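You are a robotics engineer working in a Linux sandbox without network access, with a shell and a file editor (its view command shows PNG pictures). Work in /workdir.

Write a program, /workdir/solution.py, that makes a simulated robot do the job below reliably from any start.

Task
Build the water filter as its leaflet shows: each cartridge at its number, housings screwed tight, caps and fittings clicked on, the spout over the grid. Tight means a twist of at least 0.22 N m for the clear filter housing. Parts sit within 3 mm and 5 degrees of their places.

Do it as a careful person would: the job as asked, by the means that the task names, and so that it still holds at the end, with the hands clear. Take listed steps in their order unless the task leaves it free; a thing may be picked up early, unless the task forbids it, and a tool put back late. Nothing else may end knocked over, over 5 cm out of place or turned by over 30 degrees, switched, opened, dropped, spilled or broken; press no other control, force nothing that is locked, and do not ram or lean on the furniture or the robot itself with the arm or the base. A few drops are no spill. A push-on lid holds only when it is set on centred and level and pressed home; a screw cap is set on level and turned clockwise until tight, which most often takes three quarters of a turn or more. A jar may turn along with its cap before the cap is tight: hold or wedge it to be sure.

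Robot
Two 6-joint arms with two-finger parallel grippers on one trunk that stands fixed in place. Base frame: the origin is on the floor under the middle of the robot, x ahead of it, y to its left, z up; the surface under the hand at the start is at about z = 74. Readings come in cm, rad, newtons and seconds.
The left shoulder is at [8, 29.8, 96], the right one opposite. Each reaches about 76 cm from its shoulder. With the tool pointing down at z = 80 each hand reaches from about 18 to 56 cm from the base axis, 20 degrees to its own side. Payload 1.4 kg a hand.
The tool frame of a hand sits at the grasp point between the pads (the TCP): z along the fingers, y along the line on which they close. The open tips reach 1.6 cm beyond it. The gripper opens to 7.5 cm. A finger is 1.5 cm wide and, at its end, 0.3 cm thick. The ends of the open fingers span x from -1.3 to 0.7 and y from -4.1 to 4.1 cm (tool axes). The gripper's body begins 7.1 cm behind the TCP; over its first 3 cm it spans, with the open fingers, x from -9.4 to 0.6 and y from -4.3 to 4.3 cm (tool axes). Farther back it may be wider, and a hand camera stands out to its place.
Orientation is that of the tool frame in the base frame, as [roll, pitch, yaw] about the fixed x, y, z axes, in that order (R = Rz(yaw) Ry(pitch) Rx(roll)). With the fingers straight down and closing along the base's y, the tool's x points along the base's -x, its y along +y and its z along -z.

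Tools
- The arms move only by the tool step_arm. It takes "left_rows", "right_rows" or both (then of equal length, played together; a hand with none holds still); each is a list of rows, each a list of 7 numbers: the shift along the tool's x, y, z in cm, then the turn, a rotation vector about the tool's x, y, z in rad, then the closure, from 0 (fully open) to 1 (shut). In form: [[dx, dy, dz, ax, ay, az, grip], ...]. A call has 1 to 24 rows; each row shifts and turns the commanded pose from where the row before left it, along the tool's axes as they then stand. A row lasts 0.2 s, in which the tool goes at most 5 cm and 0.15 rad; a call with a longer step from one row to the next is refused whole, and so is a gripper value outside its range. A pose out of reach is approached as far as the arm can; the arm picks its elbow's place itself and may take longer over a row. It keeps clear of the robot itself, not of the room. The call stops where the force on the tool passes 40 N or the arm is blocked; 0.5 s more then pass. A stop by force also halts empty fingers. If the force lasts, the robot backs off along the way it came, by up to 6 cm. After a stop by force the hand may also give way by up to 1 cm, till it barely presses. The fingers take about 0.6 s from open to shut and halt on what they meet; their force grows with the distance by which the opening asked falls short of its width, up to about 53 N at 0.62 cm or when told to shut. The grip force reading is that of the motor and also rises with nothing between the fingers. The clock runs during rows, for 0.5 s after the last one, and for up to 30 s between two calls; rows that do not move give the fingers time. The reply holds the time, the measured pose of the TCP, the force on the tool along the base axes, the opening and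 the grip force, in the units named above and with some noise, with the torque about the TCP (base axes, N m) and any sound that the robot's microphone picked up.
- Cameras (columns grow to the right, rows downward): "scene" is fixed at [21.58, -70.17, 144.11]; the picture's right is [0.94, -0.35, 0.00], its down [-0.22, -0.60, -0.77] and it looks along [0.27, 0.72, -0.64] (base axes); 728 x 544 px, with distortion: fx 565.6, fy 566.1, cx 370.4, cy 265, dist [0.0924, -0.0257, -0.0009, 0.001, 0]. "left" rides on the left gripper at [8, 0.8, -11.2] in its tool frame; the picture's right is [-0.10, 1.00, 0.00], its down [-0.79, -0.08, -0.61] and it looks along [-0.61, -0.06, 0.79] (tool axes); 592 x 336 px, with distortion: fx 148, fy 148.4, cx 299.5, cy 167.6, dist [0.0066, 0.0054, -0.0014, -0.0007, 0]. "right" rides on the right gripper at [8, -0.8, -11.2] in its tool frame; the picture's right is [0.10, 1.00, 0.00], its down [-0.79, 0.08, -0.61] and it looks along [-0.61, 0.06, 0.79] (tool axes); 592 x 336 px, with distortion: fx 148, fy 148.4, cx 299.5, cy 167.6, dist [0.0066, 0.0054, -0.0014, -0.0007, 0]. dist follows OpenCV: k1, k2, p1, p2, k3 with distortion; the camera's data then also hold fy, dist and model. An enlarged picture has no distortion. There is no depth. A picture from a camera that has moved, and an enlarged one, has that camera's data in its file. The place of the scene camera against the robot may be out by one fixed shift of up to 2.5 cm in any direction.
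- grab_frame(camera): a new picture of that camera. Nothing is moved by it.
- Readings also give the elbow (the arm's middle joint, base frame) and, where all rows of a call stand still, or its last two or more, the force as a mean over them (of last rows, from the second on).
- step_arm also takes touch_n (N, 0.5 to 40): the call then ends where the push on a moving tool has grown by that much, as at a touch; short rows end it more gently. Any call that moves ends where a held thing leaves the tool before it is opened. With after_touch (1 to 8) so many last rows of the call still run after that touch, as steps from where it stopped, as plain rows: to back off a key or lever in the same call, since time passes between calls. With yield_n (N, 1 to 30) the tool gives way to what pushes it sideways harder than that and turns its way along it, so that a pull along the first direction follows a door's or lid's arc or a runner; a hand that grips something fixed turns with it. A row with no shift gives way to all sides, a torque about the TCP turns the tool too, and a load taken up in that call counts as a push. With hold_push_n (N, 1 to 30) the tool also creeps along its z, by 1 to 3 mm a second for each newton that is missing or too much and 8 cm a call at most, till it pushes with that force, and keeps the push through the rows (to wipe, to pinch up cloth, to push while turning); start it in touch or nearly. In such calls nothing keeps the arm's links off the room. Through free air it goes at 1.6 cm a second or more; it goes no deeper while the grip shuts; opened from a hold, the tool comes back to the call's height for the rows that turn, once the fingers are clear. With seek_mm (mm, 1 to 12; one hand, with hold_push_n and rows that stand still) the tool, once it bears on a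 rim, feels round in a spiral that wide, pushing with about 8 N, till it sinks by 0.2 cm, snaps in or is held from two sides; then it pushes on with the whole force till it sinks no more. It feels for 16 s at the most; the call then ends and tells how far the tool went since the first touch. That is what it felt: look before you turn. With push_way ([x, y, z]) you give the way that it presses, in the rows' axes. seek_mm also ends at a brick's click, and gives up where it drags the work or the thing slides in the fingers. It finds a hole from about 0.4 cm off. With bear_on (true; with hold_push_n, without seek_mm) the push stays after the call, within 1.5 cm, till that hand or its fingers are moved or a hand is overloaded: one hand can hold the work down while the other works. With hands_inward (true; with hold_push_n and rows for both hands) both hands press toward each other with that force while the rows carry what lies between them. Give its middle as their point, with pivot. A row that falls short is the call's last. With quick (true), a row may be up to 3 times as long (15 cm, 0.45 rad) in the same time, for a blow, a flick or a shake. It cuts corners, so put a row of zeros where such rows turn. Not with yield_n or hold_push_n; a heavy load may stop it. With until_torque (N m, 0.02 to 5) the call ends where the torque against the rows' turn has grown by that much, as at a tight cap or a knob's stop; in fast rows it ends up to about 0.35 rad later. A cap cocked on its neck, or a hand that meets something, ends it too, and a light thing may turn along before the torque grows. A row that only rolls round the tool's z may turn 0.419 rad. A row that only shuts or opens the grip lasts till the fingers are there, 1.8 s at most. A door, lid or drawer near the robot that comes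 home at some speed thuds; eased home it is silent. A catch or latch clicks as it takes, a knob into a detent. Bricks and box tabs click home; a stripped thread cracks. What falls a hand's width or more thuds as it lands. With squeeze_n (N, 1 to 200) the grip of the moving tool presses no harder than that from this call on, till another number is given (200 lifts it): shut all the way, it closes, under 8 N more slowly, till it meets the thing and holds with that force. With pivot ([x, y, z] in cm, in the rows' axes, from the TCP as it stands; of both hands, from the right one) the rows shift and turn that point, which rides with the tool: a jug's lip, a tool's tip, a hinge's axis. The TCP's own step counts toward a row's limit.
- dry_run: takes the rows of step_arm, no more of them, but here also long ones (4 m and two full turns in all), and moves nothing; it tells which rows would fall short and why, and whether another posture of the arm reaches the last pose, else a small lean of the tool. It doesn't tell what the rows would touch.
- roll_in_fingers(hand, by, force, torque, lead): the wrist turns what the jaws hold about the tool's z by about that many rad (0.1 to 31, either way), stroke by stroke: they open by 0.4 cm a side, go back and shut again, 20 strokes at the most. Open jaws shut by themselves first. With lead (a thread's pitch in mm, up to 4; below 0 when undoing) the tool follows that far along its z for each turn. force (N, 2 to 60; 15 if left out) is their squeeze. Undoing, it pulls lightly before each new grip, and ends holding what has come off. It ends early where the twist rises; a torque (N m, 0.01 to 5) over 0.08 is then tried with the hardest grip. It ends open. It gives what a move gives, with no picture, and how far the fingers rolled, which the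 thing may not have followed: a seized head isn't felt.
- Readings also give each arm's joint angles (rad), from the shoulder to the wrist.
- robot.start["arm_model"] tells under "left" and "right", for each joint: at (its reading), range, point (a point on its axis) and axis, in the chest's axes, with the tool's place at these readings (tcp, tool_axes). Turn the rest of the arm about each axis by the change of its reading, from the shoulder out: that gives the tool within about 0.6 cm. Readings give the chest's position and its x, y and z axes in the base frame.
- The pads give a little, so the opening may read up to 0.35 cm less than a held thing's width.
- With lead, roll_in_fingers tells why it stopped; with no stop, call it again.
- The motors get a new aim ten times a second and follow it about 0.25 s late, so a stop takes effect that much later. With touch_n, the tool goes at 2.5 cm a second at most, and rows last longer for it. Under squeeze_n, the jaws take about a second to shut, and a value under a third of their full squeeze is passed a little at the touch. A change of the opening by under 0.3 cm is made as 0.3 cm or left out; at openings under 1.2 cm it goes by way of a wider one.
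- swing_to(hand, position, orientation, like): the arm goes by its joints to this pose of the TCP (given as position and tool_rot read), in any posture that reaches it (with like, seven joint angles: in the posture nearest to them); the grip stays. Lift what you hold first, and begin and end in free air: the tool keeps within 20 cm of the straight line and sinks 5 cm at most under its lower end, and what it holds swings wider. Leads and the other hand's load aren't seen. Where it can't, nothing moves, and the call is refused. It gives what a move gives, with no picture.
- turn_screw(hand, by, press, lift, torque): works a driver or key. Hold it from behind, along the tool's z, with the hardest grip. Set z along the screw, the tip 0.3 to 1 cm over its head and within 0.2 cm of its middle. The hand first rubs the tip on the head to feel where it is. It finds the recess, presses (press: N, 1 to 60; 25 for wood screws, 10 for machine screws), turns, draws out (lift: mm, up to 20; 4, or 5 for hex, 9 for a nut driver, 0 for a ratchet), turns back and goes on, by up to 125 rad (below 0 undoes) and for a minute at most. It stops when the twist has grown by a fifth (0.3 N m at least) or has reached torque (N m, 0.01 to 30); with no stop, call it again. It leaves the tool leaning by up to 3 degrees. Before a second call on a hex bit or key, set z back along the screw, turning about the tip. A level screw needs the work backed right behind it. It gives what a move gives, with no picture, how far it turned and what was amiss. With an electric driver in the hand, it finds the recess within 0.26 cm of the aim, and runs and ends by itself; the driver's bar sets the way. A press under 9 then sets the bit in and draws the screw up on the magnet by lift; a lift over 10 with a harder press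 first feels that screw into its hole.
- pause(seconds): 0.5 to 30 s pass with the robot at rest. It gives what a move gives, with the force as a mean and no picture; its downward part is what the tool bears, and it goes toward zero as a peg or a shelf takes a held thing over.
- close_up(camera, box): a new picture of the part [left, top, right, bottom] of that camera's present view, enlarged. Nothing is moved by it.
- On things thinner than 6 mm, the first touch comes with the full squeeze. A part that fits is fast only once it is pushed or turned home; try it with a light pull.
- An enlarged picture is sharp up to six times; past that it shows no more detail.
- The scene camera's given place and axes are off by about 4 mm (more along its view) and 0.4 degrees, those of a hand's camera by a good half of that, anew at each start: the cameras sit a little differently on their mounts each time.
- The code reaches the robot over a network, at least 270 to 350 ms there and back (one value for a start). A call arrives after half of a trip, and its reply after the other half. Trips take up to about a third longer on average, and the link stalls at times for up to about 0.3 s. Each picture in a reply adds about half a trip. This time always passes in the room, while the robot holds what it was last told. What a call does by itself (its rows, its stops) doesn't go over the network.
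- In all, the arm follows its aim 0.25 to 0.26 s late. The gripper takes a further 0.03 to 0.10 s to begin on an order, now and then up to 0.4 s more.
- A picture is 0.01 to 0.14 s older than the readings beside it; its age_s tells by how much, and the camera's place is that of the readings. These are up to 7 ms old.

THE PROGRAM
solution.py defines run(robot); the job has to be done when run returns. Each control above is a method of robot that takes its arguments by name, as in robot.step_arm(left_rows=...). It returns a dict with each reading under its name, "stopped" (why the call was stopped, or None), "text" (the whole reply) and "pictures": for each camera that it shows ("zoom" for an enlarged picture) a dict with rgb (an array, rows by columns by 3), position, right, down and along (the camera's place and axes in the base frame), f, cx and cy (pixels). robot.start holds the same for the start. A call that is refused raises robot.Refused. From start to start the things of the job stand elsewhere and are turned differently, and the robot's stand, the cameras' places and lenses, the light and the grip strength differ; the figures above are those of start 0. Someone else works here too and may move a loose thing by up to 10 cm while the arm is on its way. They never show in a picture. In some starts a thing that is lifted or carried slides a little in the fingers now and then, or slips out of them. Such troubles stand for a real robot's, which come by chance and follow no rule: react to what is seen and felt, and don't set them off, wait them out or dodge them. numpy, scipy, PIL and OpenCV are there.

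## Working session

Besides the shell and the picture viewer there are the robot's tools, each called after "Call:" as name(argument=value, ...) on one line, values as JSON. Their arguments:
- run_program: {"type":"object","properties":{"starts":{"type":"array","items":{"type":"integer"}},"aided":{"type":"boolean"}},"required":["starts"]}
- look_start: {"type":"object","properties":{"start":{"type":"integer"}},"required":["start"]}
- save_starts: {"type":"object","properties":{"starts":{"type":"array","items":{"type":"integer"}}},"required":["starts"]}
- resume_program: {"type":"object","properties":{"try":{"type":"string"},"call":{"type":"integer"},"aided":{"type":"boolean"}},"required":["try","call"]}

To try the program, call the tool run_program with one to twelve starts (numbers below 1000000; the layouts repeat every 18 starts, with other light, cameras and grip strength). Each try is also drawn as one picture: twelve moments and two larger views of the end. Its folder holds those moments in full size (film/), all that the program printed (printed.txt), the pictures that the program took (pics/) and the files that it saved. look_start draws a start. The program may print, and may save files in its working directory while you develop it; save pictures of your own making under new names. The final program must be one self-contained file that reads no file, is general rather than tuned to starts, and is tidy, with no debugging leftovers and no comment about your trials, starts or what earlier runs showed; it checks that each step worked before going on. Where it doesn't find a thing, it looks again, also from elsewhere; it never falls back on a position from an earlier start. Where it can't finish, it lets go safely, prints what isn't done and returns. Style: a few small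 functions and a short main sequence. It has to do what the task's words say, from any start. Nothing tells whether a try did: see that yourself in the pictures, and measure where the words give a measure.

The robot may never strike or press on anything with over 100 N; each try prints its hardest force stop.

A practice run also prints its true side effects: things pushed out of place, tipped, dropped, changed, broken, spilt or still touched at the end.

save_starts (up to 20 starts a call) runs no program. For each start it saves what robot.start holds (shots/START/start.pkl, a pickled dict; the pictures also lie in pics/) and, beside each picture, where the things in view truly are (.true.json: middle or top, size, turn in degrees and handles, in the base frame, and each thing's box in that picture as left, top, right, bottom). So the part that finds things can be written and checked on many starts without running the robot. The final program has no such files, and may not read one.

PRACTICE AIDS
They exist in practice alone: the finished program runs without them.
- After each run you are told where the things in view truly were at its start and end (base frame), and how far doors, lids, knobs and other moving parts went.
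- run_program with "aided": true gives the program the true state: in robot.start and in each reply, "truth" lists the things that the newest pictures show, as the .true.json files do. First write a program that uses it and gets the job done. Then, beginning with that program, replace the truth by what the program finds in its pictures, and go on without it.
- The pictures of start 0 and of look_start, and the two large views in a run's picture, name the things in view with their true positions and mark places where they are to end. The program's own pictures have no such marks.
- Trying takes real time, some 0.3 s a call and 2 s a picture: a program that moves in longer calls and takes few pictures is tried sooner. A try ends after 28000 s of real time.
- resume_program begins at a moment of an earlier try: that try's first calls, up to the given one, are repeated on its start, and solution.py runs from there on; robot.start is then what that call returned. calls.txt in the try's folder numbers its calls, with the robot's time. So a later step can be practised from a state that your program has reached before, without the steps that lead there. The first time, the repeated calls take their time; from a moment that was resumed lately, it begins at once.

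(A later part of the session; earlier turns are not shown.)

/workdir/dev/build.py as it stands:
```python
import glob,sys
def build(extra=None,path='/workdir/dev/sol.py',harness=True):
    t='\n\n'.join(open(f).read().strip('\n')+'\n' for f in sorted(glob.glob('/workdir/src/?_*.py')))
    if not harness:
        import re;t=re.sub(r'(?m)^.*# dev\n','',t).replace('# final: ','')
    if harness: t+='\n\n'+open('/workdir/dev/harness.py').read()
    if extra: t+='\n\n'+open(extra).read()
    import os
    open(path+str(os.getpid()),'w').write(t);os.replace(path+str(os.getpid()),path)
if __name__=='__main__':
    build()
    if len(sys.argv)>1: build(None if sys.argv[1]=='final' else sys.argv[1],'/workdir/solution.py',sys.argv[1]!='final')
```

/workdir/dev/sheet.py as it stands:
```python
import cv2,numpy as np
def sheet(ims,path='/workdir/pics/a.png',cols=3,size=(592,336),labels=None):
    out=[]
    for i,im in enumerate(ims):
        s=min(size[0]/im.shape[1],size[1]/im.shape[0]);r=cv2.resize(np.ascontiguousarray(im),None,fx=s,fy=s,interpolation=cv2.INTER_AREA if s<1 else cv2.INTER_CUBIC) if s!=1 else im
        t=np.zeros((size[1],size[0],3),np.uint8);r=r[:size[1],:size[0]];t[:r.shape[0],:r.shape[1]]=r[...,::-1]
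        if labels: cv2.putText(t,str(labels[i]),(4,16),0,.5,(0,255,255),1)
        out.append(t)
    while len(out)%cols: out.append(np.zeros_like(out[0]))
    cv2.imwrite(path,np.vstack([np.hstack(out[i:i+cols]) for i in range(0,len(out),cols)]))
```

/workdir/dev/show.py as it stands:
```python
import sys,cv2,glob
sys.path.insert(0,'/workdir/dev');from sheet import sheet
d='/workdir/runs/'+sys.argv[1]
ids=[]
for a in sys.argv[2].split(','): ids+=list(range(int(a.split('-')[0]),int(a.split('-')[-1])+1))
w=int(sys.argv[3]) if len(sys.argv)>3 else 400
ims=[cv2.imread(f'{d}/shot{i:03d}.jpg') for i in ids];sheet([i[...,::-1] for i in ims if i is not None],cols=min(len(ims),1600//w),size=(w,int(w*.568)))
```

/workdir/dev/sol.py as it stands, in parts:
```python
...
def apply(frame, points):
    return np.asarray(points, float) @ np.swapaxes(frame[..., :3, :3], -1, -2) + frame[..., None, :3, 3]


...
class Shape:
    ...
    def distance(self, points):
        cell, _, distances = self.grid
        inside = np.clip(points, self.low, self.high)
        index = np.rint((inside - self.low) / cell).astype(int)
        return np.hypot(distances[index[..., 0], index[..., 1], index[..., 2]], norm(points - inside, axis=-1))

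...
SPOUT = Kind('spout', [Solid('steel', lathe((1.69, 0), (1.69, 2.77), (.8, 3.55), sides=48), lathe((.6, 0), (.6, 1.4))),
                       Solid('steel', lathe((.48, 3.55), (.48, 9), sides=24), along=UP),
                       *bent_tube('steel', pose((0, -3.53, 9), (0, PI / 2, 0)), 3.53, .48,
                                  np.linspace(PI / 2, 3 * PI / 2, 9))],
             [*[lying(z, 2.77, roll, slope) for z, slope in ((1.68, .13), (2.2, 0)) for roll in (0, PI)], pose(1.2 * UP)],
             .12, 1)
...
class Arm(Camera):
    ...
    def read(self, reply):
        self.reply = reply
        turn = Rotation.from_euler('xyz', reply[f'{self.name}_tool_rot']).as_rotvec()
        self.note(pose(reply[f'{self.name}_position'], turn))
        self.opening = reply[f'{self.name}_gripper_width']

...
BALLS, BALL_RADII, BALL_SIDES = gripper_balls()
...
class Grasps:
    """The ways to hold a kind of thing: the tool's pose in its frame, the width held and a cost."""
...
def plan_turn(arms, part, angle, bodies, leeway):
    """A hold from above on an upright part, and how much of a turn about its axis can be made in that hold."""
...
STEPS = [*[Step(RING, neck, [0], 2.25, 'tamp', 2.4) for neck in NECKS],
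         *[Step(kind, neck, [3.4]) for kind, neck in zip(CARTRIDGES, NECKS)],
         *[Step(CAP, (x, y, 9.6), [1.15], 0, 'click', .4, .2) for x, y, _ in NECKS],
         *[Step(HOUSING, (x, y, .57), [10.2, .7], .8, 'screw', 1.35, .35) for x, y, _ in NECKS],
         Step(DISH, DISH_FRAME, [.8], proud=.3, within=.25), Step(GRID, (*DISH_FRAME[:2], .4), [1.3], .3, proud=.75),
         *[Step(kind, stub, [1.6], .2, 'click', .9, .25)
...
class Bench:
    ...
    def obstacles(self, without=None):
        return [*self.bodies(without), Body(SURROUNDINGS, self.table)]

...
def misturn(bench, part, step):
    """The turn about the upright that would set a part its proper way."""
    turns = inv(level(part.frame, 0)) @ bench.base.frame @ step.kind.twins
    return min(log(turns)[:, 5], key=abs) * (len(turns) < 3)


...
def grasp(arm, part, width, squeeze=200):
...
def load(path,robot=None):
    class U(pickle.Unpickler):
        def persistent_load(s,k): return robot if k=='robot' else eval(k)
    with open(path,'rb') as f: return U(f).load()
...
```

```bash
cd /workdir; sed -n '/== 6 cap 0/,/== 8 cap/p' runs/035_start51/trace.txt | cut -c1-170; cat dev/dv.py dev/harness.py
```

```text
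== 6 cap 0 c 370 t 706.0
   wall 14.4 cpu 3.5 {'step_arm': 7.3, 'close_up': 2.6} MB 357
  inspect #191 cap sup 0.80 n 42 ov 0.69 d [ 2.6  0.1 -4.3] mm tilt 1.6
  plan left 5.94 2.77  lean 27.0 28.0 w 3
  part0/2 #193 cap sup 0.00 n 0 d [0. 0. 0.] mm tilt 0.0
!! SETBACK it is not seen where it should be c 377
  find base #194  sup 0.81 n 1675 d [ 4.3 14.6 -0.8] mm tilt 0.2
== 6 cap 1 c 382 t 733.3
   wall 14.7 cpu 3.6 {'step_arm': 7.5, 'close_up': 2.7} MB 357
  inspect #195 cap sup 0.91 n 43 ov 0.71 d [ 0.5 -0.9 -0.5] mm tilt 1.4
  plan left 6.24 2.95  lean 28.0 28.0 w 3
  part0/1 #197 cap sup 0.93 n 45 d [ 1.7  1.1 -0.8] mm tilt 0.0
   at [ 2.28  0.53 -0.45] 
   grasp 2.88 3
  part0/1 #198 cap sup 0.99 n 29 d [ 0.1  0.4 -0.2] mm tilt 0.5
  base by left #199  sup 0.70 n 1585 d [-0.8 -1.1 -1.5] mm tilt 0.8
  base by scene #201  sup 0.70 n 225 d [-0.4  1.5  1.8] mm tilt 0.2
  part0/1 #202 cap sup 0.88 n 53 d [-0.8  0.   0.2] mm tilt 0.9
   off 2 [ 0.11 -3.02 21.36] [-0.7 -0.2 -0. ] c 399
  base by left #204  sup 0.71 n 1725 d [-0.  2.  1.] mm tilt 0.3
  base by scene #206  sup 0.71 n 441 d [-0.2  0.1  0.2] mm tilt 0.3
  part0/1 #207 cap sup 0.78 n 45 d [-0.2  0.   0.6] mm tilt 0.5
   off 0 [-0.43  1.38 -2.29] [0.2 0.4 0.3] c 404
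  base by left #209  sup 0.70 n 1661 d [ 0.6  1.1 -1. ] mm tilt 0.3
  base by scene #211  sup 0.71 n 448 d [-0.9 -0.5  0.7] mm tilt 0.2
  part0/1 #212 cap sup 0.86 n 50 d [ 0.7 -0.2  0.3] mm tilt 0.5
   down -0.3 [ 1.97 -0.84  5.25] 1.2 [-3.0, 1.3, -1.8] c 410
  base by left #214  sup 0.71 n 1740 d [-1.4 -0.1 -1.1] mm tilt 0.3
  base by scene #216  sup 0.73 n 440 d [ 0.3 -0.1  1.7] mm tilt 0.2
  part0/1 #217 cap sup 0.79 n 46 d [-0.5 -0.  -0.1] mm tilt 0.6
   off 0 [-0.71  0.94  2.16] [-0.2 -0.5 -0.1] c 415
  base by left #219  sup 0.70 n 1703 d [-0.7 -0.3 -0.4] mm tilt 0.3
  base by scene #221  sup 0.71 n 460 d [0.7 0.1 2.1] mm tilt 0.2
  part0/1 #222 cap sup 0.82 n 48 d [ 0.2  0.4 -0. ] mm tilt 0.4
   down -0.3 [ 3.99 -1.66  3.6 ] 0.5 [-6.0, 2.4, -1.1] c 421
   push [-3.2, 0.8, 22.2] [57.6  11.48 86.31] None
   push [-1.4, 0.6, 25.6] [57.29 11.45 85.9 ] None
   push [-0.5, 1.1, 26.1] [57.11 11.52 85.48] None
  base by left #224  sup 0.71 n 1927 d [ 0.3 -0.3  1.4] mm tilt 0.3
  base by scene #226  sup 0.70 n 470 d [-0.1  0.2  0.7] mm tilt 0.2
  part0/1 #227 cap sup 0.69 n 42 d [ 0.3 -0.4 -0.2] mm tilt 0.0
  misfit [0.48 0.24 0.01 0.  ]
== 7 cap 0 c 430 t 806.0
   wall 16.6 cpu 3.8 {'step_arm': 8.7, 'close_up': 3.2} MB 357
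  inspect #229 cap sup 0.00 n 0 ov 0.00 d [ -5.2 -26.4  -2.7] mm tilt 1.3
  stock leaflet [81. 11. 88.] up 1.0 0.67 0.61
  stock ring rack [ 63. -26.  75.] up 1.0 0.74 0.72
  stock spout rack [ 52. -22.  75.] up 1.0 0.62 0.65
  stock cap [40. 32. 75.] up 1.0 0.77 0.7
  stock cap [37.  6. 75.] up 1.0 0.65 0.7
  stock housing [67. 43. 77.] up 0.01 0.6 0.56
  stock housing [66. 31. 77.] up -0.01 0.61 0.51
  stock housing [64. 22. 77.] up 0.0 0.52 0.52
  stock grid [ 49. -35.  75.] up 1.0 0.79 0.56
  stock dish [ 38. -19.  75.] up 1.0 0.65 0.67
  stock knob [ 37. -32.  76.] up 1.0 0.79 0.58
  stock spout [ 49. -20.  76.] up 0.01 0.64 0.63
  stock elbow [39.  0. 75.] up 0.07 0.59 0.64
  inspect #231 cap sup 0.90 n 42 ov 0.67 d [ 0.4 -1.8 -2.3] mm tilt 1.9
  plan left 6.75 3.44  lean 36.0 35.0 w 3
  part0/1 #233 cap sup 0.89 n 43 d [0.6 0.2 1.5] mm tilt 0.1
   at [0.19 0.3  0.07] 
   grasp 2.8 3
  part0/1 #234 cap sup 0.85 n 28 d [ 0.3 -0.2 -0.4] mm tilt 0.8
  base by left #235  sup 0.74 n 1773 d [ 0.8  1.7 -1.2] mm tilt 0.5
  base by scene #237  sup 0.68 n 522 d [-1.5 -1.2  2.1] mm tilt 0.2
  part0/1 #238 cap sup 0.82 n 51 d [ 0.1 -1.2  0.2] mm tilt 0.2
   off 2 [ 0.97  2.84 22.16] [-0.   0.1  0.6] c 481
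  base by left #240  sup 0.71 n 1782 d [-0.3 -0.4  0.7] mm tilt 0.3
  base by scene #242  sup 0.72 n 677 d [-2.  -2.   2.5] mm tilt 0.2
  part0/2 #243 cap sup 0.59 n 40 d [ 2.5  0.  -0.3] mm tilt 1.2
   off 0 [-0.75 -1.89 -2.39] [-0.4  0.5  0.4] c 485
  base by left #245  sup 0.74 n 1821 d [-2.1 -1.9 -0.4] mm tilt 0.5
  part0/1 #247 cap sup 0.85 n 28 d [-0.3 -2.1  1.2] mm tilt 1.2
   down -0.3 [ 3.31 -1.5   1.14] 1.6 [3.3, -1.7, 6.4] c 496
   push [-4.5, 2.5, 20.5] [57.82  2.51 86.1 ] None
  base by left #248  sup 0.74 n 1902 d [0.6 1.  1.9] mm tilt 0.3
  base by scene #250  sup 0.69 n 669 d [-1.3 -0.9  1.6] mm tilt 0.4
  part0/1 #251 cap sup 0.80 n 49 d [ 0.2 -0.1 -0.4] mm tilt 0.0
  misfit [0.25 0.45 0.01 0.  ]
== 8 cap 0 c 503 t 962.2
import os;os.environ["OMP_NUM_THREADS"]=os.environ["OPENBLAS_NUM_THREADS"]="1"
import sys,pickle,json,time;sys.path.insert(0,'/workdir/dev')
import build as _b;_b.build()
from sol import *
from sheet import sheet
np.set_printoptions(precision=3,suppress=True,linewidth=200)
def campose(p):
    T=np.eye(4);u,_,v=np.linalg.svd(np.array([p['right'],p['down'],p['along']]).T);T[:3,:3]=u@v;T[:3,3]=p['position'];return T
def toolof(r,hand):
    T=np.eye(4);T[:3,:3]=Rotation.from_euler('xyz',r[hand+'_tool_rot']).as_matrix();T[:3,3]=r[hand+'_position'];return T
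def draw(view,items,z=1,im=None,col=(255,0,255)):
    im=cv2.resize(view.rgb,None,fx=z,fy=z,interpolation=cv2.INTER_CUBIC) if im is None else im
    for shape,frame in items:
        P,n=view.outline(shape,frame)
        for u in (view.pixels(frame,P)+.5)*z-.5: cv2.circle(im,tuple(int(a) for a in np.round(u*16)),11,col,-1,cv2.LINE_AA,4)
    return im
def truth(s):
    out={}
    for c in('scene','left','right'):
        t=json.load(open(f'/workdir/shots/{s%18}/pics/000_{c}.true.json'));t=t if isinstance(t,list) else t.get('things',t)
        for x in t: out[tuple(x['centre'])]=x
    return list(out.values())
def rundir(s): return f'/workdir/runs/{"009" if s in (0,1,2,4,5,6,7,8) else "010"}_start{s}'
def survey(s):
    if isinstance(s,int):
        S=load(rundir(s)+'/survey.pkl')
        for i,v in enumerate(S['views']):
            tool=v.camera@inv(S['arms'][i>6].mount);v.blockers=[Body(FINGERS[k],tool@pose((0,k*3.75,0))) for k in(-1,1)]
        return S
    import glob
    d='/workdir/runs/'+s;f=sorted(glob.glob(d+'/state*.pkl'),key=lambda f:int(f.split('state')[-1][:-4]))[0];b,n,_=load(f)
    k=sum(1 for l in open(d+'/calls.txt') if 'close_up' in l and int(l.split()[0])<=n);fs=sorted(glob.glob(d+'/pics/*_zoom.json'),key=lambda f:int(f.split('/')[-1].split('_')[0]))[k-14:k];views=[]
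    for i,f in enumerate(fs):
        p=json.load(open(f));p['rgb']=cv2.imread(f[:-4]+'png')[...,::-1].copy();a=b.arms[i>6];a.note(campose(p)@inv(a.stated_mount));a.opening=7.5;views.append(View(p,a.camera,a.hand()))
    return dict(arms=b.arms,base=b.base.frame,views=views)
def ortho(views,x0,x1,y0,y1,z,k=10,how='near'):
    X,Y=np.meshgrid(np.arange(x1,x0,-1/k),np.arange(y1,y0,-1/k),indexing='ij');P=np.dstack([X,Y,X*0+z]);best=np.full(X.shape,-1.);im=np.zeros(X.shape+(3,),np.uint8)
    for v in views:
        at=v.pixels(np.eye(4),P);ok=((at>0)&(at<v.size-1)).all(-1);w=np.where(ok,unit(v.camera[:3,3]-P)[...,2],-2)
        c=sample(v.rgb,at);m=w>best;im[m]=c[m];best[m]=w[m]
    return im
View.table=Camera.table=None;Arm.mishaps=[];Arm.snapped=False
import pickle,time,sys,resource
np.set_printoptions(precision=3,suppress=True,linewidth=200)
class Logged:
    def __init__(s,robot,first=0): s._r=robot;s.start=pickle.load(open('/workdir/shots/0/start.pkl','rb')) if RESUME else robot.start;s.Refused=robot.Refused;s.n=first;s.log=[];s.t=robot.start.get('time_s',0)
    def __getattr__(s,name):
        f=getattr(s._r,name)
        def call(**k):
            s.n+=1;w=time.time();r=f(**k);WALL[name]=WALL.get(name,0)+time.time()-w;s.t=r.get('time_s',s.t)
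            s.last=r;note_call(s.n,name,k,r);s.truth=r.get('truth') or getattr(s,'__dict__').get('truth')
            return r
        return call
def note_call(n,name,k,r):
    if name=='close_up': return
    h='left' if 'left_rows' in k else 'right';rows=k.get(h+'_rows',[])
    s=[l for l in r['text'].split('\n') if not l.startswith(('left_','right_','chest','time_s','left joints','right joints'))]
    with open('calls.log','a') as f: f.write(f"{n} {r.get('time_s')} {name} {h} rows {len(rows)} {({a:b for a,b in k.items() if 'rows' not in a and a!='push_way'})} p {r.get(h+'_position')} F {r.get(h+'_ft_force')} w {r.get(h+'_gripper_width')} {r.get('stopped')} | {' '.join(s)}\n")
def _named():
    return {id(v):k for k,v in globals().items() if k.isupper() and type(v).__name__ in('Shape','Kind') and k!='_'}|{id(v):f'CARTRIDGES[{i}]' for i,v in enumerate(CARTRIDGES)}
def save(path,obj):
    names=_named()
    class P(pickle.Pickler):
        def persistent_id(s,o):
            if isinstance(o,Logged): return 'robot'
            if isinstance(o,type) and o.__name__ in globals() and globals()[o.__name__] is o: return o.__name__
            return names.get(id(o))
    with open(path,'wb') as f: P(f).dump(obj)
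def load(path,robot=None):
    class U(pickle.Unpickler):
        def persistent_load(s,k): return robot if k=='robot' else eval(k)
    with open(path,'rb') as f: return U(f).load()
WALL={};T0=time.time();KEEP=False;RESUME=None;STOP=99;TRIES=4;LIMIT=110;SHOTS=[];LOG=[]
def say(*a):
    t=' '.join(str(np.round(x,2)) if isinstance(x,(float,np.ndarray,np.floating)) else str(x) for x in a);LOG.append(t)
    with open('trace.txt','a') as f: f.write(t+'\n')
def shot(view,items,label=''):
    im=view.rgb.copy()
    for shape,frame in items:
        P,n=view.outline(shape,frame)
        for u in view.pixels(frame,P): cv2.circle(im,tuple(int(a) for a in np.round(u*16)),14,(255,0,255),-1,cv2.LINE_AA,4)
    cv2.putText(im,f'{len(SHOTS)} {label}',(4,18),0,.6,(255,255,0),2);cv2.imwrite(f'shot{len(SHOTS):03d}.jpg',im[...,::-1]);SHOTS.append(label)
def trace(tag,*a):
    if a and isinstance(a[0],Fit):
        fit,views,shape,guess=a;m=apply(guess,[shape.middle])[0];d=apply(fit.frame,[shape.middle])[0]-m
        say(f'  {tag} #{len(SHOTS)} {getattr(shape,"name","")} sup {fit.support:.2f} n {fit.found:.0f}',*([f'ov {fit.overlap:.2f}'] if hasattr(fit,'overlap') else []),'d',np.round(d*10,1),'mm tilt',np.degrees(np.arccos(np.clip(fit.frame[:3,2]@guess[:3,2],-1,1))).round(1))
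        if KEEP:
            vs=[]
            for v in views:
                w=View.__new__(View);w.__dict__={k:x for k,x in v.__dict__.items() if k not in('smooth','tints')};vs.append(w)
            save(f'fit{len(SHOTS):03d}.pkl',(tag,vs,shape,guess,fit.frame))
        for v in views: shot(v,[(shape,fit.frame)],tag)
    else: say(' ',tag,*a)
def state(arm,goal=None):
    r=arm.reply;n=arm.name;s=[l for l in r['text'].split('\n') if not l.startswith(('left_','right_','chest','time_s','left joints','right joints','right_','left_'))]
    T=arm.tool@(arm.load.frame if arm.load else np.eye(4));d=[] if goal is None else ['off',np.round((T-goal)[:3,3]*10,1),np.degrees(T[:2,2]).round(1)]
    say('   c',arm.robot.n,'t',r['time_s'],*d,'F',r[n+'_ft_force'],'Tz',r[n+'_ft_torque'][2],'w',arm.opening,r[n+'_finger_force'],'|',*s)
def truth_of(robot,part):
    T=[x for x in robot.__dict__.get('truth') or [] if all(w in x['name'] for w in part.shape.name.split())]
    if not T: return None
    x=min(T,key=lambda x:norm(x['centre']-part.middle));return x['centre'],x['tilt'],x['yaw']
def checkpoint(bench,step,attempt,work):
    if work is make_room and not attempt: return
    say('==',STEPS.index(step),step.kind.name,attempt,'c',bench.arm.robot.n,'t',bench.arm.robot.t)
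    bench.base.shape.__dict__.pop('grid',None) if bench.base.shape is not BASE else 0
    say('   wall',round((time.time()-T0)/60,1),'cpu',round(time.process_time()/60,1),{k:round(v/60,1) for k,v in WALL.items()},'MB',resource.getrusage(0).ru_maxrss//1024)
    save(f'state{bench.arm.robot.n}.pkl',(bench,bench.arm.robot.n,STEPS.index(step)))
    if STEPS.index(step)>=STOP or attempt>=TRIES or time.time()-T0>LIMIT*60: raise SystemExit
def resumed(bench,left):
    if not RESUME: return False
    robot=bench.arm.robot;old,robot.n,i=load('/workdir/runs/'+RESUME,robot);bench.__dict__.update(old.__dict__);del left[:i];return True
def note_move(arm,before,goal,trail,count,options,stopped):
    with open('moves.txt','a') as f: f.write(' '.join(map(str,[arm.robot.n,arm.side,count,int('touch_n' in options),int('hold_push_n' in options),int(bool(stopped)),*np.r_[before,goal,arm.joints,trail,arm.aim-arm.angles].round(5)]))+'\n')
```

```bash
cd /workdir; sed -n '/== 16 spout 1/,$p' runs/035_start38/trace.txt | cut -c1-150 | head -40; cat src/c_parts.py
```

```text
== 16 spout 1 c 1130 t 2347.1
   wall 59.7 cpu 7.8 {'step_arm': 40.5, 'close_up': 10.3} MB 361
  turn left 0.25 of 0.25 cost 2.07 lean 14.0 2.19
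  part0/2 #612 spout sup 0.56 n 131 d [  4.8  -8.2 -11.8] mm tilt 7.4
   at [-0.8  -0.56 -3.01] 
   grasp 3.33 3.34
  base by left #613  sup 0.58 n 573 d [ 1.2 -9.2 -3.9] mm tilt 0.2
  base by right #615  sup 0.71 n 424 d [-2.9  4.3 -3.7] mm tilt 0.6
  part1/2 #616 spout sup 0.65 n 283 d [ 0.2 -2.1  9.5] mm tilt 5.9
   swivel -1.69 foot [0.45 0.68 2.26] lean 2.68 [-2.4, 8.5, 17.7] [-0.08, -0.65, 0.08] c 1141
  base by left #618  sup 0.72 n 744 d [-0.5  0.1  0.9] mm tilt 0.1
  base by scene #620  sup 0.64 n 145 d [3.  1.3 0.1] mm tilt 0.1
  base by right #621  sup 0.72 n 423 d [-2.7  3.6 -4.4] mm tilt 0.5
  part0/1 #622 spout sup 0.66 n 312 d [ 0.1 -1.1  1.2] mm tilt 0.6
   swivel -1.18 foot [ 0.05 -0.3   1.91] lean 3.11 [-1.7, 7.2, 17.9] [-0.11, -0.55, 0.14] c 1146
   push [2.0, 3.6, 30.4] [49.08 16.1  76.39] None
   push [-1.4, 4.2, 32.8] [49.06 16.1  76.32] None
!! SETBACK it has not clicked c 1151
  find base #625  sup 0.71 n 1200 d [1.2 3.7 8.2] mm tilt 0.4
== 16 spout 2 c 1159 t 2411.0
   wall 62.1 cpu 8.0 {'step_arm': 42.2, 'close_up': 10.9} MB 361
  turn left -0.93 of -0.93 cost 2.9 lean 35.0 2.13
  part0/1 #626 spout sup 0.69 n 128 d [-0.9 -4.1  1.3] mm tilt 4.1
   at [-1.62  0.5  -1.28] 
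   grasp 3.25 3.34
  base by left #627  sup 0.68 n 1286 d [ 2.8 -6.1 -0.4] mm tilt 0.4
  base by right #629  sup 0.72 n 411 d [-4.6  1.6 -8.1] mm tilt 0.4
  part0/1 #630 spout sup 0.69 n 220 d [-0.7 -3.1 -1.7] mm tilt 2.8
   swivel 3.56 foot [1.24 0.31 1.46] lean 1.22 [-3.3, -0.8, 1.3] [0.03, 0.03, 0.04] c 1168
  base by left #632  sup 0.68 n 1322 d [ 0.5 -0.4 -0.3] mm tilt 0.1
  base by right #634  sup 0.72 n 426 d [-5.3  2.  -7.7] mm tilt 0.4
  part0/1 #635 spout sup 0.69 n 232 d [ 0.6 -0.7 -0. ] mm tilt 0.3
   swivel 0.31 foot [ 0.69 -0.01  1.84] lean 0.74 [4.1, 2.2, -0.4] [0.17, 0.06, -0.05] c 1172
   push [3.2, 2.0, 21.0] [49.45 16.35 76.65] None
  base by left #637  sup 0.67 n 1690 d [1.  2.4 0.5] mm tilt 0.9
  base by right #639  sup 0.72 n 412 d [ -5.6  -0.5 -10.3] mm tilt 0.4
  part0/1 #640 spout sup 0.69 n 181 d [ 1.2 -0.4 -1.1] mm tilt 0.1
  misfit [0.62 1.11 0.09 1.1 ]
# ---------------------------------------------------------------- the things of the job

COLOURS = {  # tints and how much they vary
    'red': [(1.05, -.08, -.5), (.25, .13, .5)], 'orange': [(.7, -.38, -.3), (.15, .12, .4)],
    'blue': [(-.33, .53, -.35), (.2, .16, .5)], 'wood': [(.43, -.19, -.28), (.09, .07, .3)],
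    'white': [(.155, .045, .25), (.06, .055, .33)], 'steel': [(.145, .08, .15), (.07, .06, .6)],
    'grey': [(.12, .115, -.35), (.06, .055, .3)], 'black': [(.13, .09, -1.1), (.1, .08, .45)]}
BASE_HEIGHT = 3.3
NECKS = [(4.2, 8.8, 0), (4.2, 0, 0), (4.2, -8.8, 0)]
SPOUT_STUB, KNOB_STUB, ELBOW_STUB = (-4.4, 10.2, 0), (-4.4, -5.2, 0), (-4.4, -10.4, 0)
NECK_HEIGHT = 1.52
DISH_FRAME = (-4.4, 3, 0)
FINGER_SECTIONS = np.array([(1.45, -.52, .25), (.25, -1.35, .49), (-1.35, -2.87, .83), (-3.15, -4.94, 1.56),
                            (-5.2, -8.97, 2.42), (-6.6, -9.1, 2.3)])  # height, back edge and thickness
FINGERTIP = [(-.52, 0, 1.5), (.63, 0, 1.5)]


def base_shape():
    corner = lathe((.5, -2.8), (.6, -2.7), (.6, -.45), (.54, -.23), (.38, -.06), (.15, 0), sides=12)
    solids = [Solid('white', np.vstack([corner + (.2 + x, y, 0) for x in (-7.9, 7.9) for y in (-12.4, 12.4)])),
              Solid('white', block(6.24, 9.24, 0, .4, DISH_FRAME), block(5.74, 8.74, 0, .4, DISH_FRAME))]
    for at in NECKS:
        solids += [Solid('grey', *(lathe((radius, 0), (radius, NECK_HEIGHT), at=at) for radius in (2.38, 2.03))),
                   Solid('grey', lathe((.59, 0), (.59, 2.76), (.4, 3), at=at, sides=24))]
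    for at in (SPOUT_STUB, KNOB_STUB, ELBOW_STUB):
        solids.append(Solid('grey', lathe((.58, 0), (.58, 1.16), (.44, 1.41), at=at, sides=24)))
    return Shape(*solids)


def over_base(base, points):
    return (abs(apply(inv(base), points)[..., :2]) < (8.6, 13)).all(-1)


def finger_solids(side, opening=0.):
    cuts = [[(x, side * (opening / 2 + y), z) for x in (back, .63) for y in (0, thick)]
            for z, back, thick in FINGER_SECTIONS]
    return [Solid('black', np.vstack(pair), along=UP) for pair in zip(cuts, cuts[1:])]


BASE = base_shape()
FINGERS = {side: Shape(*finger_solids(side)) for side in (-1, 1)}
OPEN_JAWS = Shape(*finger_solids(-1, 7.5)[:4], *finger_solids(1, 7.5)[:4])
PALM = Shape(Solid('black', block(9.6, 9.4, -9.4, -6.6, (-4.1, 0, 0))))
TRUNK = Body(Shape(Solid('black', block(20, 88, 70, 85.7, (6.5, 0, 0))),
                   *(Solid('black', block(10, 11, 85, 103, (3.8, y, 0))) for y in (-30, 30))), pose())
LIMBS = {1: Shape(Solid('white', block(9, 9, -5, 31))), 2: Shape(Solid('white', block(34, 9, -4, 10, (12, 0, 0)))),
         3: Shape(Solid('black', block(14, 8, -4, 8, (4, 0, 0)))),
         6: Shape(Solid('black', block(7, 7, -17, -9, (-4.4, 0, 0))), Solid('black', block(12, 4, -14.5, -10.5, (5, 0, 0))))}


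class Kind(Shape):
    """A kind of loose thing; its frame is at the middle of its foot, with z up as it is built in.

    rests: how it may lie on the table; wobble: how far it may lean from that; fold: the turns about z that leave it
    the same; under: the colours of what lies on it.
    """
    see_through = 'clear'

    def __init__(self, name, solids, rests=(pose(),), wobble=.01, fold=24, under=()):
        super().__init__(*solids)
        self.name, self.colours, self.rests, self.wobble = name, [solids[0].colour, *under], np.array(rests), wobble
        self.twins = spin('z', circle(fold))

    @cached_property
    def probes(self):
        """Points in the solids of the thing's own colour, and points a little outside its shape."""
        points = RANDOM.uniform(self.low - 1.3, self.high + 1.3, (9000, 3))
        inside = np.any([solid.holds(points, .02) for solid in self.solids if solid.colour in self.colours], 0)
        return scatter(points[inside], 60, 0), scatter(points[abs(self.distance(points) - 1) < .3], 60, 0)

    def likeness(self, tints):
        return np.max([np.exp(-(((tints - middle) / spread) ** 2).sum(-1) / 2)
                       for middle, spread in np.float32([COLOURS[colour] for colour in self.colours])], 0)

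    def resembles(self, colour):
        return colour in COLOURS and self.likeness(COLOURS[colour][0]) > .1

    def apart(self, one, others):
        """How far poses of the thing are from one pose."""
        marks = [(0, 0, 0), (0, 0, self.high[2] + self.high[0]), (0, self.low[1] * (len(self.twins) < 3), 0)]
        return norm(apply(one @ self.twins[:2], marks) - apply(others, marks)[..., None, :, :], axis=-1).max(-1).min(-1)


def lying(height, middle, roll=0., slope=0.):
    """The pose of a thing on its side, with this point of its axis at this height."""
    return pose((0, 0, height)) @ spin('y', PI / 2 + slope) @ pose((0, 0, -middle), (0, 0, roll))


def cartridge(colour):
    return Kind(f'{colour} cartridge', [Solid(colour, lathe((1.9, 0), (1.9, 9.38), (1.7, 9.6))),
                                        Solid('grey', lathe((.67, 9.6), (.67, 10.08), (.55, 10.3), sides=24))],
                [pose(), lying(1.9, 4.7)])


RING = Kind('ring', [Solid('red', lathe((2.95, .1), (2.95, .39)), lathe((2.44, .1), (2.44, .39))),
                     Solid('red', lathe((2.95, .39), (2.85, .5)), lathe((2.44, .39), (2.54, .5)))],
            [pose((0, 0, z)) for z in (0, 1.8)], .12)
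CARTRIDGES = [cartridge(colour) for colour in ('white', 'black', 'orange')]
CAP = Kind('cap', [Solid('blue', lathe((1.5, 0), (1.5, 1.17), (1.3, 1.38)))], [pose(), lying(1.5, .69)])
KNOB = Kind('knob', [Solid('black', lathe((1.5, 0), (1.5, 2.05), (1.2, 2.4)))], [pose(), lying(1.5, 1.2)])
HOUSING = Kind('housing', [Solid('blue', lathe((2.88, 0), (2.88, 1.73)), lathe((2.47, 0), (2.47, 1.73))),
                           Solid('blue', lathe((2.88, 9.05), (2.88, 10.6)), lathe((2.6, 9.05), (2.6, 10.6))),
                           Solid('clear', lathe((2.8, .1), (2.8, 11), (2.04, 11.6)))], [pose(), lying(2.88, 5.8)])
DISH = Kind('dish', [Solid('grey', block(5.55, 8.5, 0, 1.58), block(5.11, 8.06, .24, 1.58))], fold=2)
GRID = Kind('grid', [*[Solid('steel', block(.26, 7.7, 0, 2.3, (x, 0, 0))) for x in (-2.22, 2.22)],
                     *[Solid('steel', block(4.7, .7, 2.15, 2.3, (0, 1.167 * y, 0))) for y in range(-3, 4)]], fold=2)
ELBOW = Kind('elbow', [Solid('grey', lathe((1.1, 0), (1.1, 2.66), (.79, 3.05)), lathe((.62, 0), (.62, 1.4))),
                       Solid('grey', apply(pose((0, 0, 2.12), (PI / 2, 0, 0)),
                                           lathe((.67, .8), (.67, 2.04), (.57, 2.34), sides=24)))],
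             [pose(), lying(1.1, 1.5, .23), lying(1.1, 1.5, PI - .23)], .04, 1)
SPOUT = Kind('spout', [Solid('steel', lathe((1.69, 0), (1.69, 2.77), (.8, 3.55), sides=48), lathe((.6, 0), (.6, 1.4))),
                       Solid('steel', lathe((.48, 3.55), (.48, 9), sides=24), along=UP),
                       *bent_tube('steel', pose((0, -3.53, 9), (0, PI / 2, 0)), 3.53, .48,
                                  np.linspace(PI / 2, 3 * PI / 2, 9))],
             [*[lying(z, 2.77, roll, slope) for z, slope in ((1.68, .13), (2.2, 0)) for roll in (0, PI)], pose(1.2 * UP)],
             .12, 1)
RING_RACK = Kind('ring rack', [Solid('wood', block(7.7, 23.8, 0, 1)), Solid('wood', block(2, 23.8, 1, 1.77))],
                 fold=2, under=['red'])
SPOUT_RACK = Kind('spout rack', [Solid('wood', block(6, 11.6, 0, 1.2)),
                                 Solid('wood', lathe((.55, 1.2), (.55, 2.6), at=(0, 2.1, 0), sides=12))], fold=1)
LEAFLET = Kind('leaflet', [Solid('white', apply(spin('y', .41), block(.3, 43, 0, 30)))], fold=1)
LEAFLET.probes = [apply(spin('y', .41), points) for points in (
    [(0, y, z) for y in np.linspace(-21, 21, 15) for z in (.5, 3, 6, 10)],
    [(0, y, z) for y in (-23, 23) for z in range(1, 11)] + [(-1.5, y, -.6) for y in range(-20, 21, 2)])]
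```

```bash
cd /workdir; python dev/show.py 035_start38 612,613,614,615,616,617,620,626 420
```

```text
(no output)
```

View /workdir/pics/a.png

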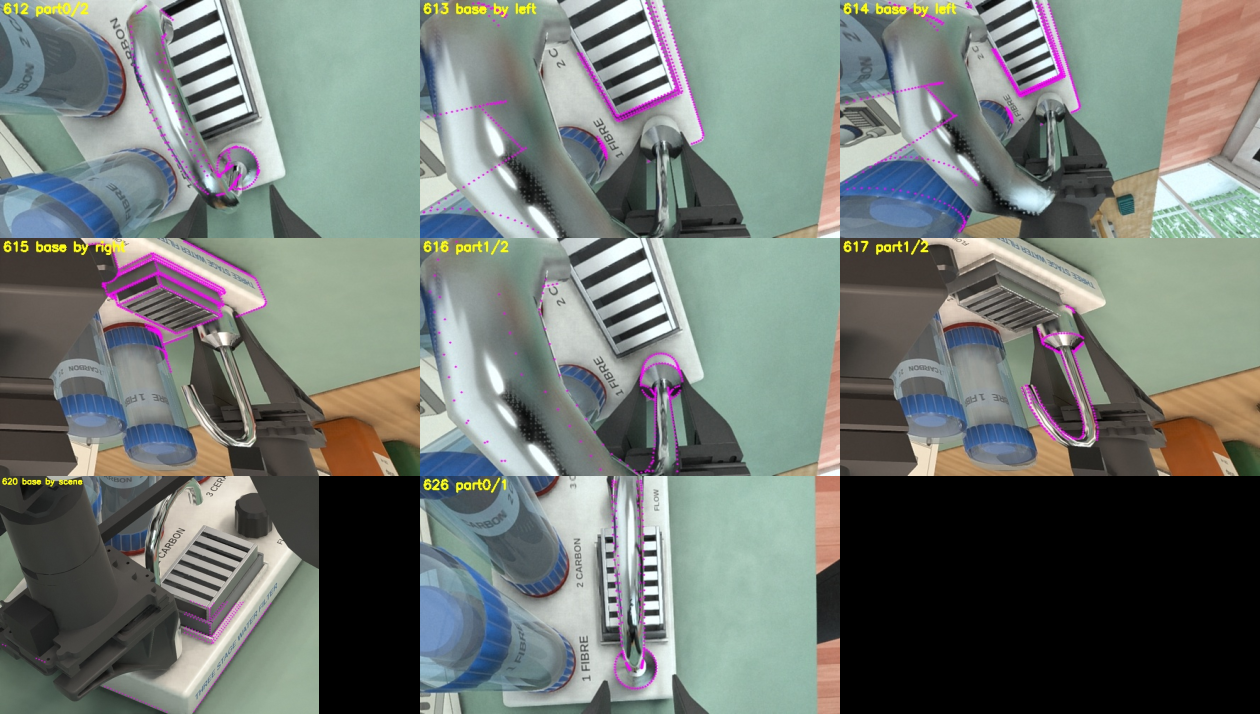

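```bash
cd /workdir; cat > /tmp/s1.py <<'E'
exec(open('/workdir/dev/dv.py').read())
import sol
sol.say=lambda *a:print(*[np.round(x,2) if isinstance(x,(float,np.ndarray)) else x for x in a])
G=Grasps(SPOUT)
def parts(frame,width):
    balls=BALLS+np.outer((width+1)*BALL_SIDES/2,(0,1,0));d=SPOUT.distance(apply(frame,balls))-BALL_RADII
    return dict(palm=d[:16].min().round(2),body=d[16:19].min().round(2),cam=d[19:23].round(2),fing=d[23:].min().round(2))
for run,ns in(('035_start38',(1130,1159)),('035_start51',(1268,1296))):
  for n in ns:
    b,_,i=load(f'/workdir/runs/{run}/state{n}.pkl');p=[p for p in b.loose if p.shape is SPOUT][0]
    h,a=plan_turn(b.arms,p,misturn(b,p,STEPS[16]),b.obstacles(p),.1 if n in(1130,1268) else .2)
    print(run,n,'z',h.grasp[:3,2].round(2),'x',h.grasp[:3,0].round(2),'p',h.grasp[:3,3].round(2),parts(h.grasp,h.width))
E
python /tmp/s1.py; ls runs/006* | head -30
```

```text
  turn left 0.25 of 0.25 cost 2.07 lean 14.0 2.19
035_start38 1130 z [-0.06 -0.23 -0.97] x [-0.25 -0.94  0.24] p [0.03 0.09 2.19] {'palm': np.float64(0.26), 'body': np.float64(2.46), 'cam': array([1.55, 1.19, 0.73, 0.52]), 'fing': np.float64(0.32)}
  turn left -0.93 of -0.93 cost 2.9 lean 35.0 2.13
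035_start38 1159 z [-0.   -0.57 -0.82] x [-0.   -0.82  0.57] p [0.   0.23 2.13] {'palm': np.float64(2.65), 'body': np.float64(5.48), 'cam': array([3.62, 2.29, 1.65, 1.65]), 'fing': np.float64(0.43)}
  turn left -0.11 of -0.11 cost 2.55 lean 28.0 2.15
035_start51 1268 z [-0.12 -0.45 -0.88] x [-0.23 -0.85  0.47] p [0.05 0.18 2.15] {'palm': np.float64(1.72), 'body': np.float64(4.38), 'cam': array([2.57, 2.1 , 1.4 , 1.31]), 'fing': np.float64(0.34)}
  turn left 2.08 of 2.08 cost 2.95 lean 35.0 2.13
035_start51 1296 z [-0.   -0.57 -0.82] x [-0.   -0.82  0.57] p [0.   0.23 2.13] {'palm': np.float64(2.65), 'body': np.float64(5.48), 'cam': array([3.62, 2.29, 1.65, 1.65]), 'fing': np.float64(0.43)}
runs/006_start1:
calls.txt
film
film.png
log.pkl
pics
printed.txt
solution.py

runs/006_start10:
calls.txt
film
film.png
log.pkl
pics
printed.txt
solution.py
```

```bash
cd /workdir; for d in runs/03[234]_start*; do if grep -q "== 16 spout" $d/trace.txt 2>/dev/null; then echo $d; sed -n '/== 16 spout 0/,$p' $d/trace.txt | grep -E "push|SETBACK|turn |swivel" | cut -c1-130 | tail -7; fi; done; grep -E "^(125[0-9]|126[0-2]|128[0-9]|130[3-7]) " runs/035_start51/calls.log | cut -c1-150
```

```text
runs/034_start28
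!! SETBACK it is not seen where it should be c 1299
  turn left 132.06 of 146.73 cost 5.04 lean 14.0 8.57
   swivel 145.68 foot [ 1.21 -0.56  0.77] lean 0.87 [1.5, -0.3, 5.0] [-0.1, 0.18, -0.08] c 1359
  turn left 14.08 of 14.08 cost 1.99 lean 21.0 2.17
   swivel 15.23 foot [1.37 0.54 1.55] lean 1.31 [-1.8, 0.8, 1.3] [-0.06, -0.02, -0.02] c 1376
   swivel 0.49 foot [ 0.63 -0.26  1.64] lean 1.58 [-1.5, 2.4, 1.4] [0.08, -0.09, -0.09] c 1380
   push [-1.2, 0.5, 22.2] [38.63 17.46 77.02] None
1252 2537.7 step_arm left rows 3 {'until_torque': 0.6} p [49.35, 12.65, 79.53] F [-3.9, 2.6, 6.1] w 3.22 None | 
1256 2544.4 step_arm left rows 5 {} p [49.12, 12.9, 79.03] F [-3.6, 3.0, 24.9] w 3.22 None | 
1257 2546.3 step_arm left rows 5 {} p [48.99, 12.95, 78.87] F [-1.6, 2.0, 26.9] w 3.22 None | 
1258 2548.1 step_arm left rows 5 {} p [48.88, 12.99, 78.69] F [-1.3, 0.8, 27.1] w 3.22 None | 
1259 2549.9 step_arm left rows 5 {} p [48.82, 13.04, 78.47] F [0.5, 0.5, 27.3] w 3.22 None | 
1260 2551.8 step_arm left rows 5 {} p [49.32, 12.67, 79.51] F [-3.1, 0.8, 3.5] w 3.22 None | 
1261 2552.8 step_arm left rows 1 {'squeeze_n': 200} p [48.9, 12.67, 79.62] F [1.6, 1.4, 8.0] w 4.52 None | 
1262 2555.3 step_arm left rows 4 {'touch_n': 18} p [49.17, 13.17, 82.88] F [1.4, 0.3, -1.4] w 4.52 None | 
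1280 2600.2 step_arm left rows 2 {'until_torque': 0.6} p [49.48, 12.44, 79.88] F [-4.4, 1.7, 3.7] w 3.32 None | 
1284 2607.1 step_arm left rows 5 {} p [49.5, 12.66, 79.29] F [-0.8, 1.8, 22.0] w 3.32 None | 
1285 2608.9 step_arm left rows 5 {} p [49.32, 12.76, 79.05] F [0.7, 1.0, 27.1] w 3.32 None | 
1286 2610.8 step_arm left rows 5 {} p [49.27, 12.84, 78.79] F [-0.8, 0.6, 26.9] w 3.32 None | 
1287 2612.6 step_arm left rows 5 {} p [49.21, 12.97, 78.49] F [-2.3, -0.1, 30.9] w 3.32 None | 
1288 2614.4 step_arm left rows 5 {} p [49.45, 12.52, 79.77] F [-0.4, 1.4, 4.7] w 3.32 None | 
1289 2615.6 step_arm left rows 1 {'squeeze_n': 200} p [49.23, 12.53, 79.8] F [-0.1, 1.2, 5.0] w 4.62 None | 
1306 2657.4 step_arm left rows 5 {} p [49.29, 13.11, 79.63] F [0.8, 0.7, 21.9] w 3.24 None | heard: snap
1307 2659.2 step_arm left rows 5 {} p [49.48, 12.8, 80.27] F [2.2, 1.7, 2.5] w 3.24 None | 
```

```bash
cd /workdir; sed -n '/== 1 ring 0/,/== 1 ring 1/p' runs/035_start51/trace.txt | cut -c1-150; sed -n '/== 0 ring 0/,/== 1 ring 1/p' runs/035_start52/trace.txt | grep -v "base by\|wall" | cut -c1-150; cat src/a_geometry.py | sed -n '60,141p'
```

```text
== 1 ring 0 c 124 t 271.1
   wall 6.1 cpu 2.2 {'step_arm': 2.3, 'close_up': 0.7} MB 357
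  inspect #29 ring sup 0.85 n 380 ov 0.67 d [-0.3 -0.5 -0.6] mm tilt 0.5
  plan right 6.02 3.46  lean 35.0 35.0 w 0.5
  part0/1 #31 ring sup 0.86 n 357 d [0.3 0.1 0.4] mm tilt 0.4
   at [ 0.62 -1.61 -0.22] 
   grasp 0.5 0.5
  part1/2 #32 ring sup 0.71 n 208 d [0.7 0.3 4.4] mm tilt 13.4
  base by right #33  sup 0.70 n 1387 d [ 0.2  3.3 -1.1] mm tilt 0.1
  base by scene #35  sup 0.69 n 735 d [-1.2 -3.7  0.3] mm tilt 0.1
  part0/1 #36 ring sup 0.80 n 542 d [ 0.4  0.4 -0.2] mm tilt 0.5
   off 2 [ 0.58 -2.1  23.4 ] [ 0.5 -0.   0.7] c 142
!! SETBACK there is no way to hold it c 142
  find base #38  sup 0.82 n 1394 d [ 1.4 12.1 -0.4] mm tilt 0.0
== 1 ring 1 c 152 t 343.0
== 0 ring 0 c 91 t 248.4
  inspect #7 ring sup 0.93 n 407 ov 0.68 d [-6.3  0.3  6.4] mm tilt 1.4
  plan right 11.14 3.58 station lean 42.0 42.0 w 0.5
  part0/1 #9 ring sup 0.88 n 331 d [ 0.8 -0.4 -0.8] mm tilt 0.1
   at [ 2.69  1.72 -0.04] 
   grasp 0.5 0.5
  part0/2 #10 ring sup 0.63 n 175 d [-1.6 -0.1  0.8] mm tilt 3.4
  inspect #11 ring sup 0.90 n 404 ov 0.73 d [ -2.3  -1.2 -11.1] mm tilt 1.6
!! SETBACK there is no way to hold it c 117
  find base #13  sup 0.80 n 1219 d [-0. -0.  0.] mm tilt 0.0
== 0 ring 1 c 123 t 338.9
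  inspect #14 ring sup 0.92 n 402 ov 0.68 d [-3.   2.   1.6] mm tilt 2.0
  plan right 10.51 2.72 station lean 35.0 35.0 w 0.5
  part0/1 #16 ring sup 0.87 n 362 d [ 1.1 -2.7  0.1] mm tilt 0.1
   at [-0.19  0.59  0.23] 
   grasp 0.5 0.5
  part0/1 #17 ring sup 0.83 n 242 d [1.3 1.5 1.8] mm tilt 1.0
  inspect #18 ring sup 0.92 n 403 ov 0.70 d [ -2.1  -2.1 -14.2] mm tilt 0.3
!! SETBACK there is no way to hold it c 143
  find base #20  sup 0.80 n 1221 d [ 0.1 -0.   0. ] mm tilt 0.0
== 0 ring 2 c 148 t 407.5
  inspect #21 ring sup 0.93 n 413 ov 0.71 d [-1.5  0.4  0.5] mm tilt 0.7
!! SETBACK there is no way to hold it c 152
  find base #23  sup 0.80 n 1219 d [-0.  -0.1  0. ] mm tilt 0.0
== 0 ring 3 c 157 t 434.3
  plan left 8.43 6.39  lean 1.0 0.0 w 0.5
  part0/1 #24 ring sup 0.96 n 385 d [ 0.5 -4.9  1.4] mm tilt 1.2
   at [-0.88 -0.9  -1.2 ] 
   grasp 0.43 0.5
  part0/1 #25 ring sup 0.92 n 302 d [ 0.7 -0.6 -0.9] mm tilt 0.7
  part0/1 #29 ring sup 0.73 n 388 d [ 1.2 -0.5  0.8] mm tilt 1.5
   off 2 [ 0.45 -0.53 20.89] [-1.1  1.1 -0.4] c 173
  part0/1 #34 ring sup 0.87 n 406 d [ 1.1 -1.6 -0.9] mm tilt 1.9
   off 0 [0.81 5.83 1.22] [ 2.6 -1.1 -1.5] c 179
  part0/1 #39 ring sup 0.90 n 480 d [ 0.3 -0.6  0.5] mm tilt 1.2
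   off 0 [ 1.15 -5.22 -0.49] [-0.2  0.1  0.4] c 183
  part0/1 #44 ring sup 0.90 n 476 d [ 0.1 -0.2  0.5] mm tilt 1.1
   off 0 [-0.08 -2.13 -1.06] [ 0.9  0.1 -0.2] c 188
  part0/1 #49 ring sup 0.81 n 362 d [0.2 0.3 0.1] mm tilt 0.0
  misfit [0.36 0.1  0.03 0.  ]
== 1 ring 0 c 195 t 495.0
!! SETBACK there is no way to hold it c 195
  find base #51  sup 0.79 n 1423 d [ 0.2 -0.9 -0.5] mm tilt 0.1
== 1 ring 1 c 201 t 514.6
    return np.arange(count) * 2 * PI / count


def raised(frames, height):
    return pose(np.multiply.outer(height, UP)) @ frames


def level(frame, height):
    """The frame set upright at this height."""
    return pose((*frame[:2, 3], height), (0, 0, np.arctan2(frame[1, 0], frame[0, 0])))


def doubt(frame, shift, turn):
    """Columns: the small motions of these sizes along and about the axes of frame, as twists."""
    axes, origin = frame[:3, :3], frame[:3, 3]
    twists = np.block([[axes, np.cross(origin, axes.T).T], [np.zeros((3, 3)), axes]])
    return twists * np.r_[np.broadcast_to(shift, 3), np.broadcast_to(turn, 3)]


def climb(score, frames, spread, rounds=6, brood=60):
    """Improves each frame by ever smaller random motions; gives frames and scores, best first."""
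    for level in range(rounds):
        twists = RANDOM.normal(size=(len(frames), brood, spread.shape[-1])) @ np.swapaxes(spread, -1, -2)
        twists[:, 0] = 0
        trials = frames[:, None] @ exp(twists * .7 ** level)
        scores = score(trials.reshape(-1, 4, 4)).reshape(len(frames), brood)
        frames = trials[np.arange(len(frames)), scores.argmax(1)]
    order = np.argsort(-scores.max(1))
    return frames[order], scores.max(1)[order]


# ---------------------------------------------------------------- kinematics

LOW = np.array([-2.58, -1.536, .56, -1.536, -1.536, -2.059])  # with a straighter elbow the force readings run wild
HIGH = np.array([2.58, 2.059, 3.054, 1.536, 1.536, 2.059])


def links(side, joints):
    """Frames of the six links and of the tool; side is 1 for the left arm, -1 for the right."""
    q = np.moveaxis(np.asarray(joints, float), -1, 0)
    chain = [((6, 30 * side, 96), 'z', q[0]), ((2, 0, 0), 'y', q[1]), ((0, 0, 26.4), 'y', q[2] - PI / 2),
             ((24.5, 0, 6), 'y', q[3]), ((7.4, 0, 0), 'z', -q[4]), ((0, 0, 0), 'x', q[5]),
             ((16.63, 0, -4.4), 'y', PI / 2)]
    frames = [np.eye(4)]
    for shift, axis, angle in chain:
        frames.append(frames[-1] @ pose(shift, np.multiply.outer(angle, np.eye(3)['xyz'.index(axis)])))
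    return frames[1:]


def forward(side, joints):
    return links(side, joints)[-1]


def inverse(side, tool):
    """The joint angles for these tool poses; out of reach they lie beyond the joints' ranges."""
    x, y, z, place = (tool[..., :3, i] for i in range(4))
    wrist = place - 16.63 * z - 4.4 * x - (6, 30 * side, 96)
    yaw = np.arctan2(wrist[..., 1], wrist[..., 0])
    cos, sin = np.cos(yaw), np.sin(yaw)
    across = [v[..., 1] * cos - v[..., 0] * sin for v in (x, y, z)]
    pitch = np.arctan2(-z[..., 2], z[..., 0] * cos + z[..., 1] * sin)
    out = np.hypot(wrist[..., 0], wrist[..., 1]) - 2 - 7.4 * np.cos(pitch)
    up = wrist[..., 2] + 7.4 * np.sin(pitch)
    upper, fore = 26.4, np.hypot(24.5, 6)
    bend = np.arccos(np.clip((out ** 2 + up ** 2 - upper ** 2 - fore ** 2) / (2 * upper * fore), -1, 1))
    shoulder = np.arctan2(out, up) - np.arctan2(fore * np.sin(bend), upper + fore * np.cos(bend))
    elbow = bend + np.arctan2(6, 24.5)
    return np.stack([yaw, shoulder, elbow, pitch - shoulder - elbow + PI / 2,
                     -np.arcsin(np.clip(across[2], -1, 1)), np.arctan2(across[0], across[1])], -1)


def sag(side, joints):
    """How far the joints give under the arm's weight."""
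    frames = links(side, joints)
    masses = [(1, (0, 0, 13), 1.2), (2, (12, 0, 4), .9), (3, (4, 0, 0), .4), (5, (6, 0, 0), 1.)]
    give = np.zeros(6)
    for joint, axis, softness in ((1, (0, 1, 0), .0007), (2, (0, 1, 0), .0031), (3, (0, 1, 0), .0052),
                                  (4, (0, 0, -1), .017)):
        moment = sum(mass * (apply(frames[link], [at])[0] - frames[joint][:3, 3])
                     for link, at, mass in masses if link >= joint)
        give[joint] = softness * np.cross(moment, -.098 * UP) @ frames[joint][:3, :3] @ axis
    return give
```

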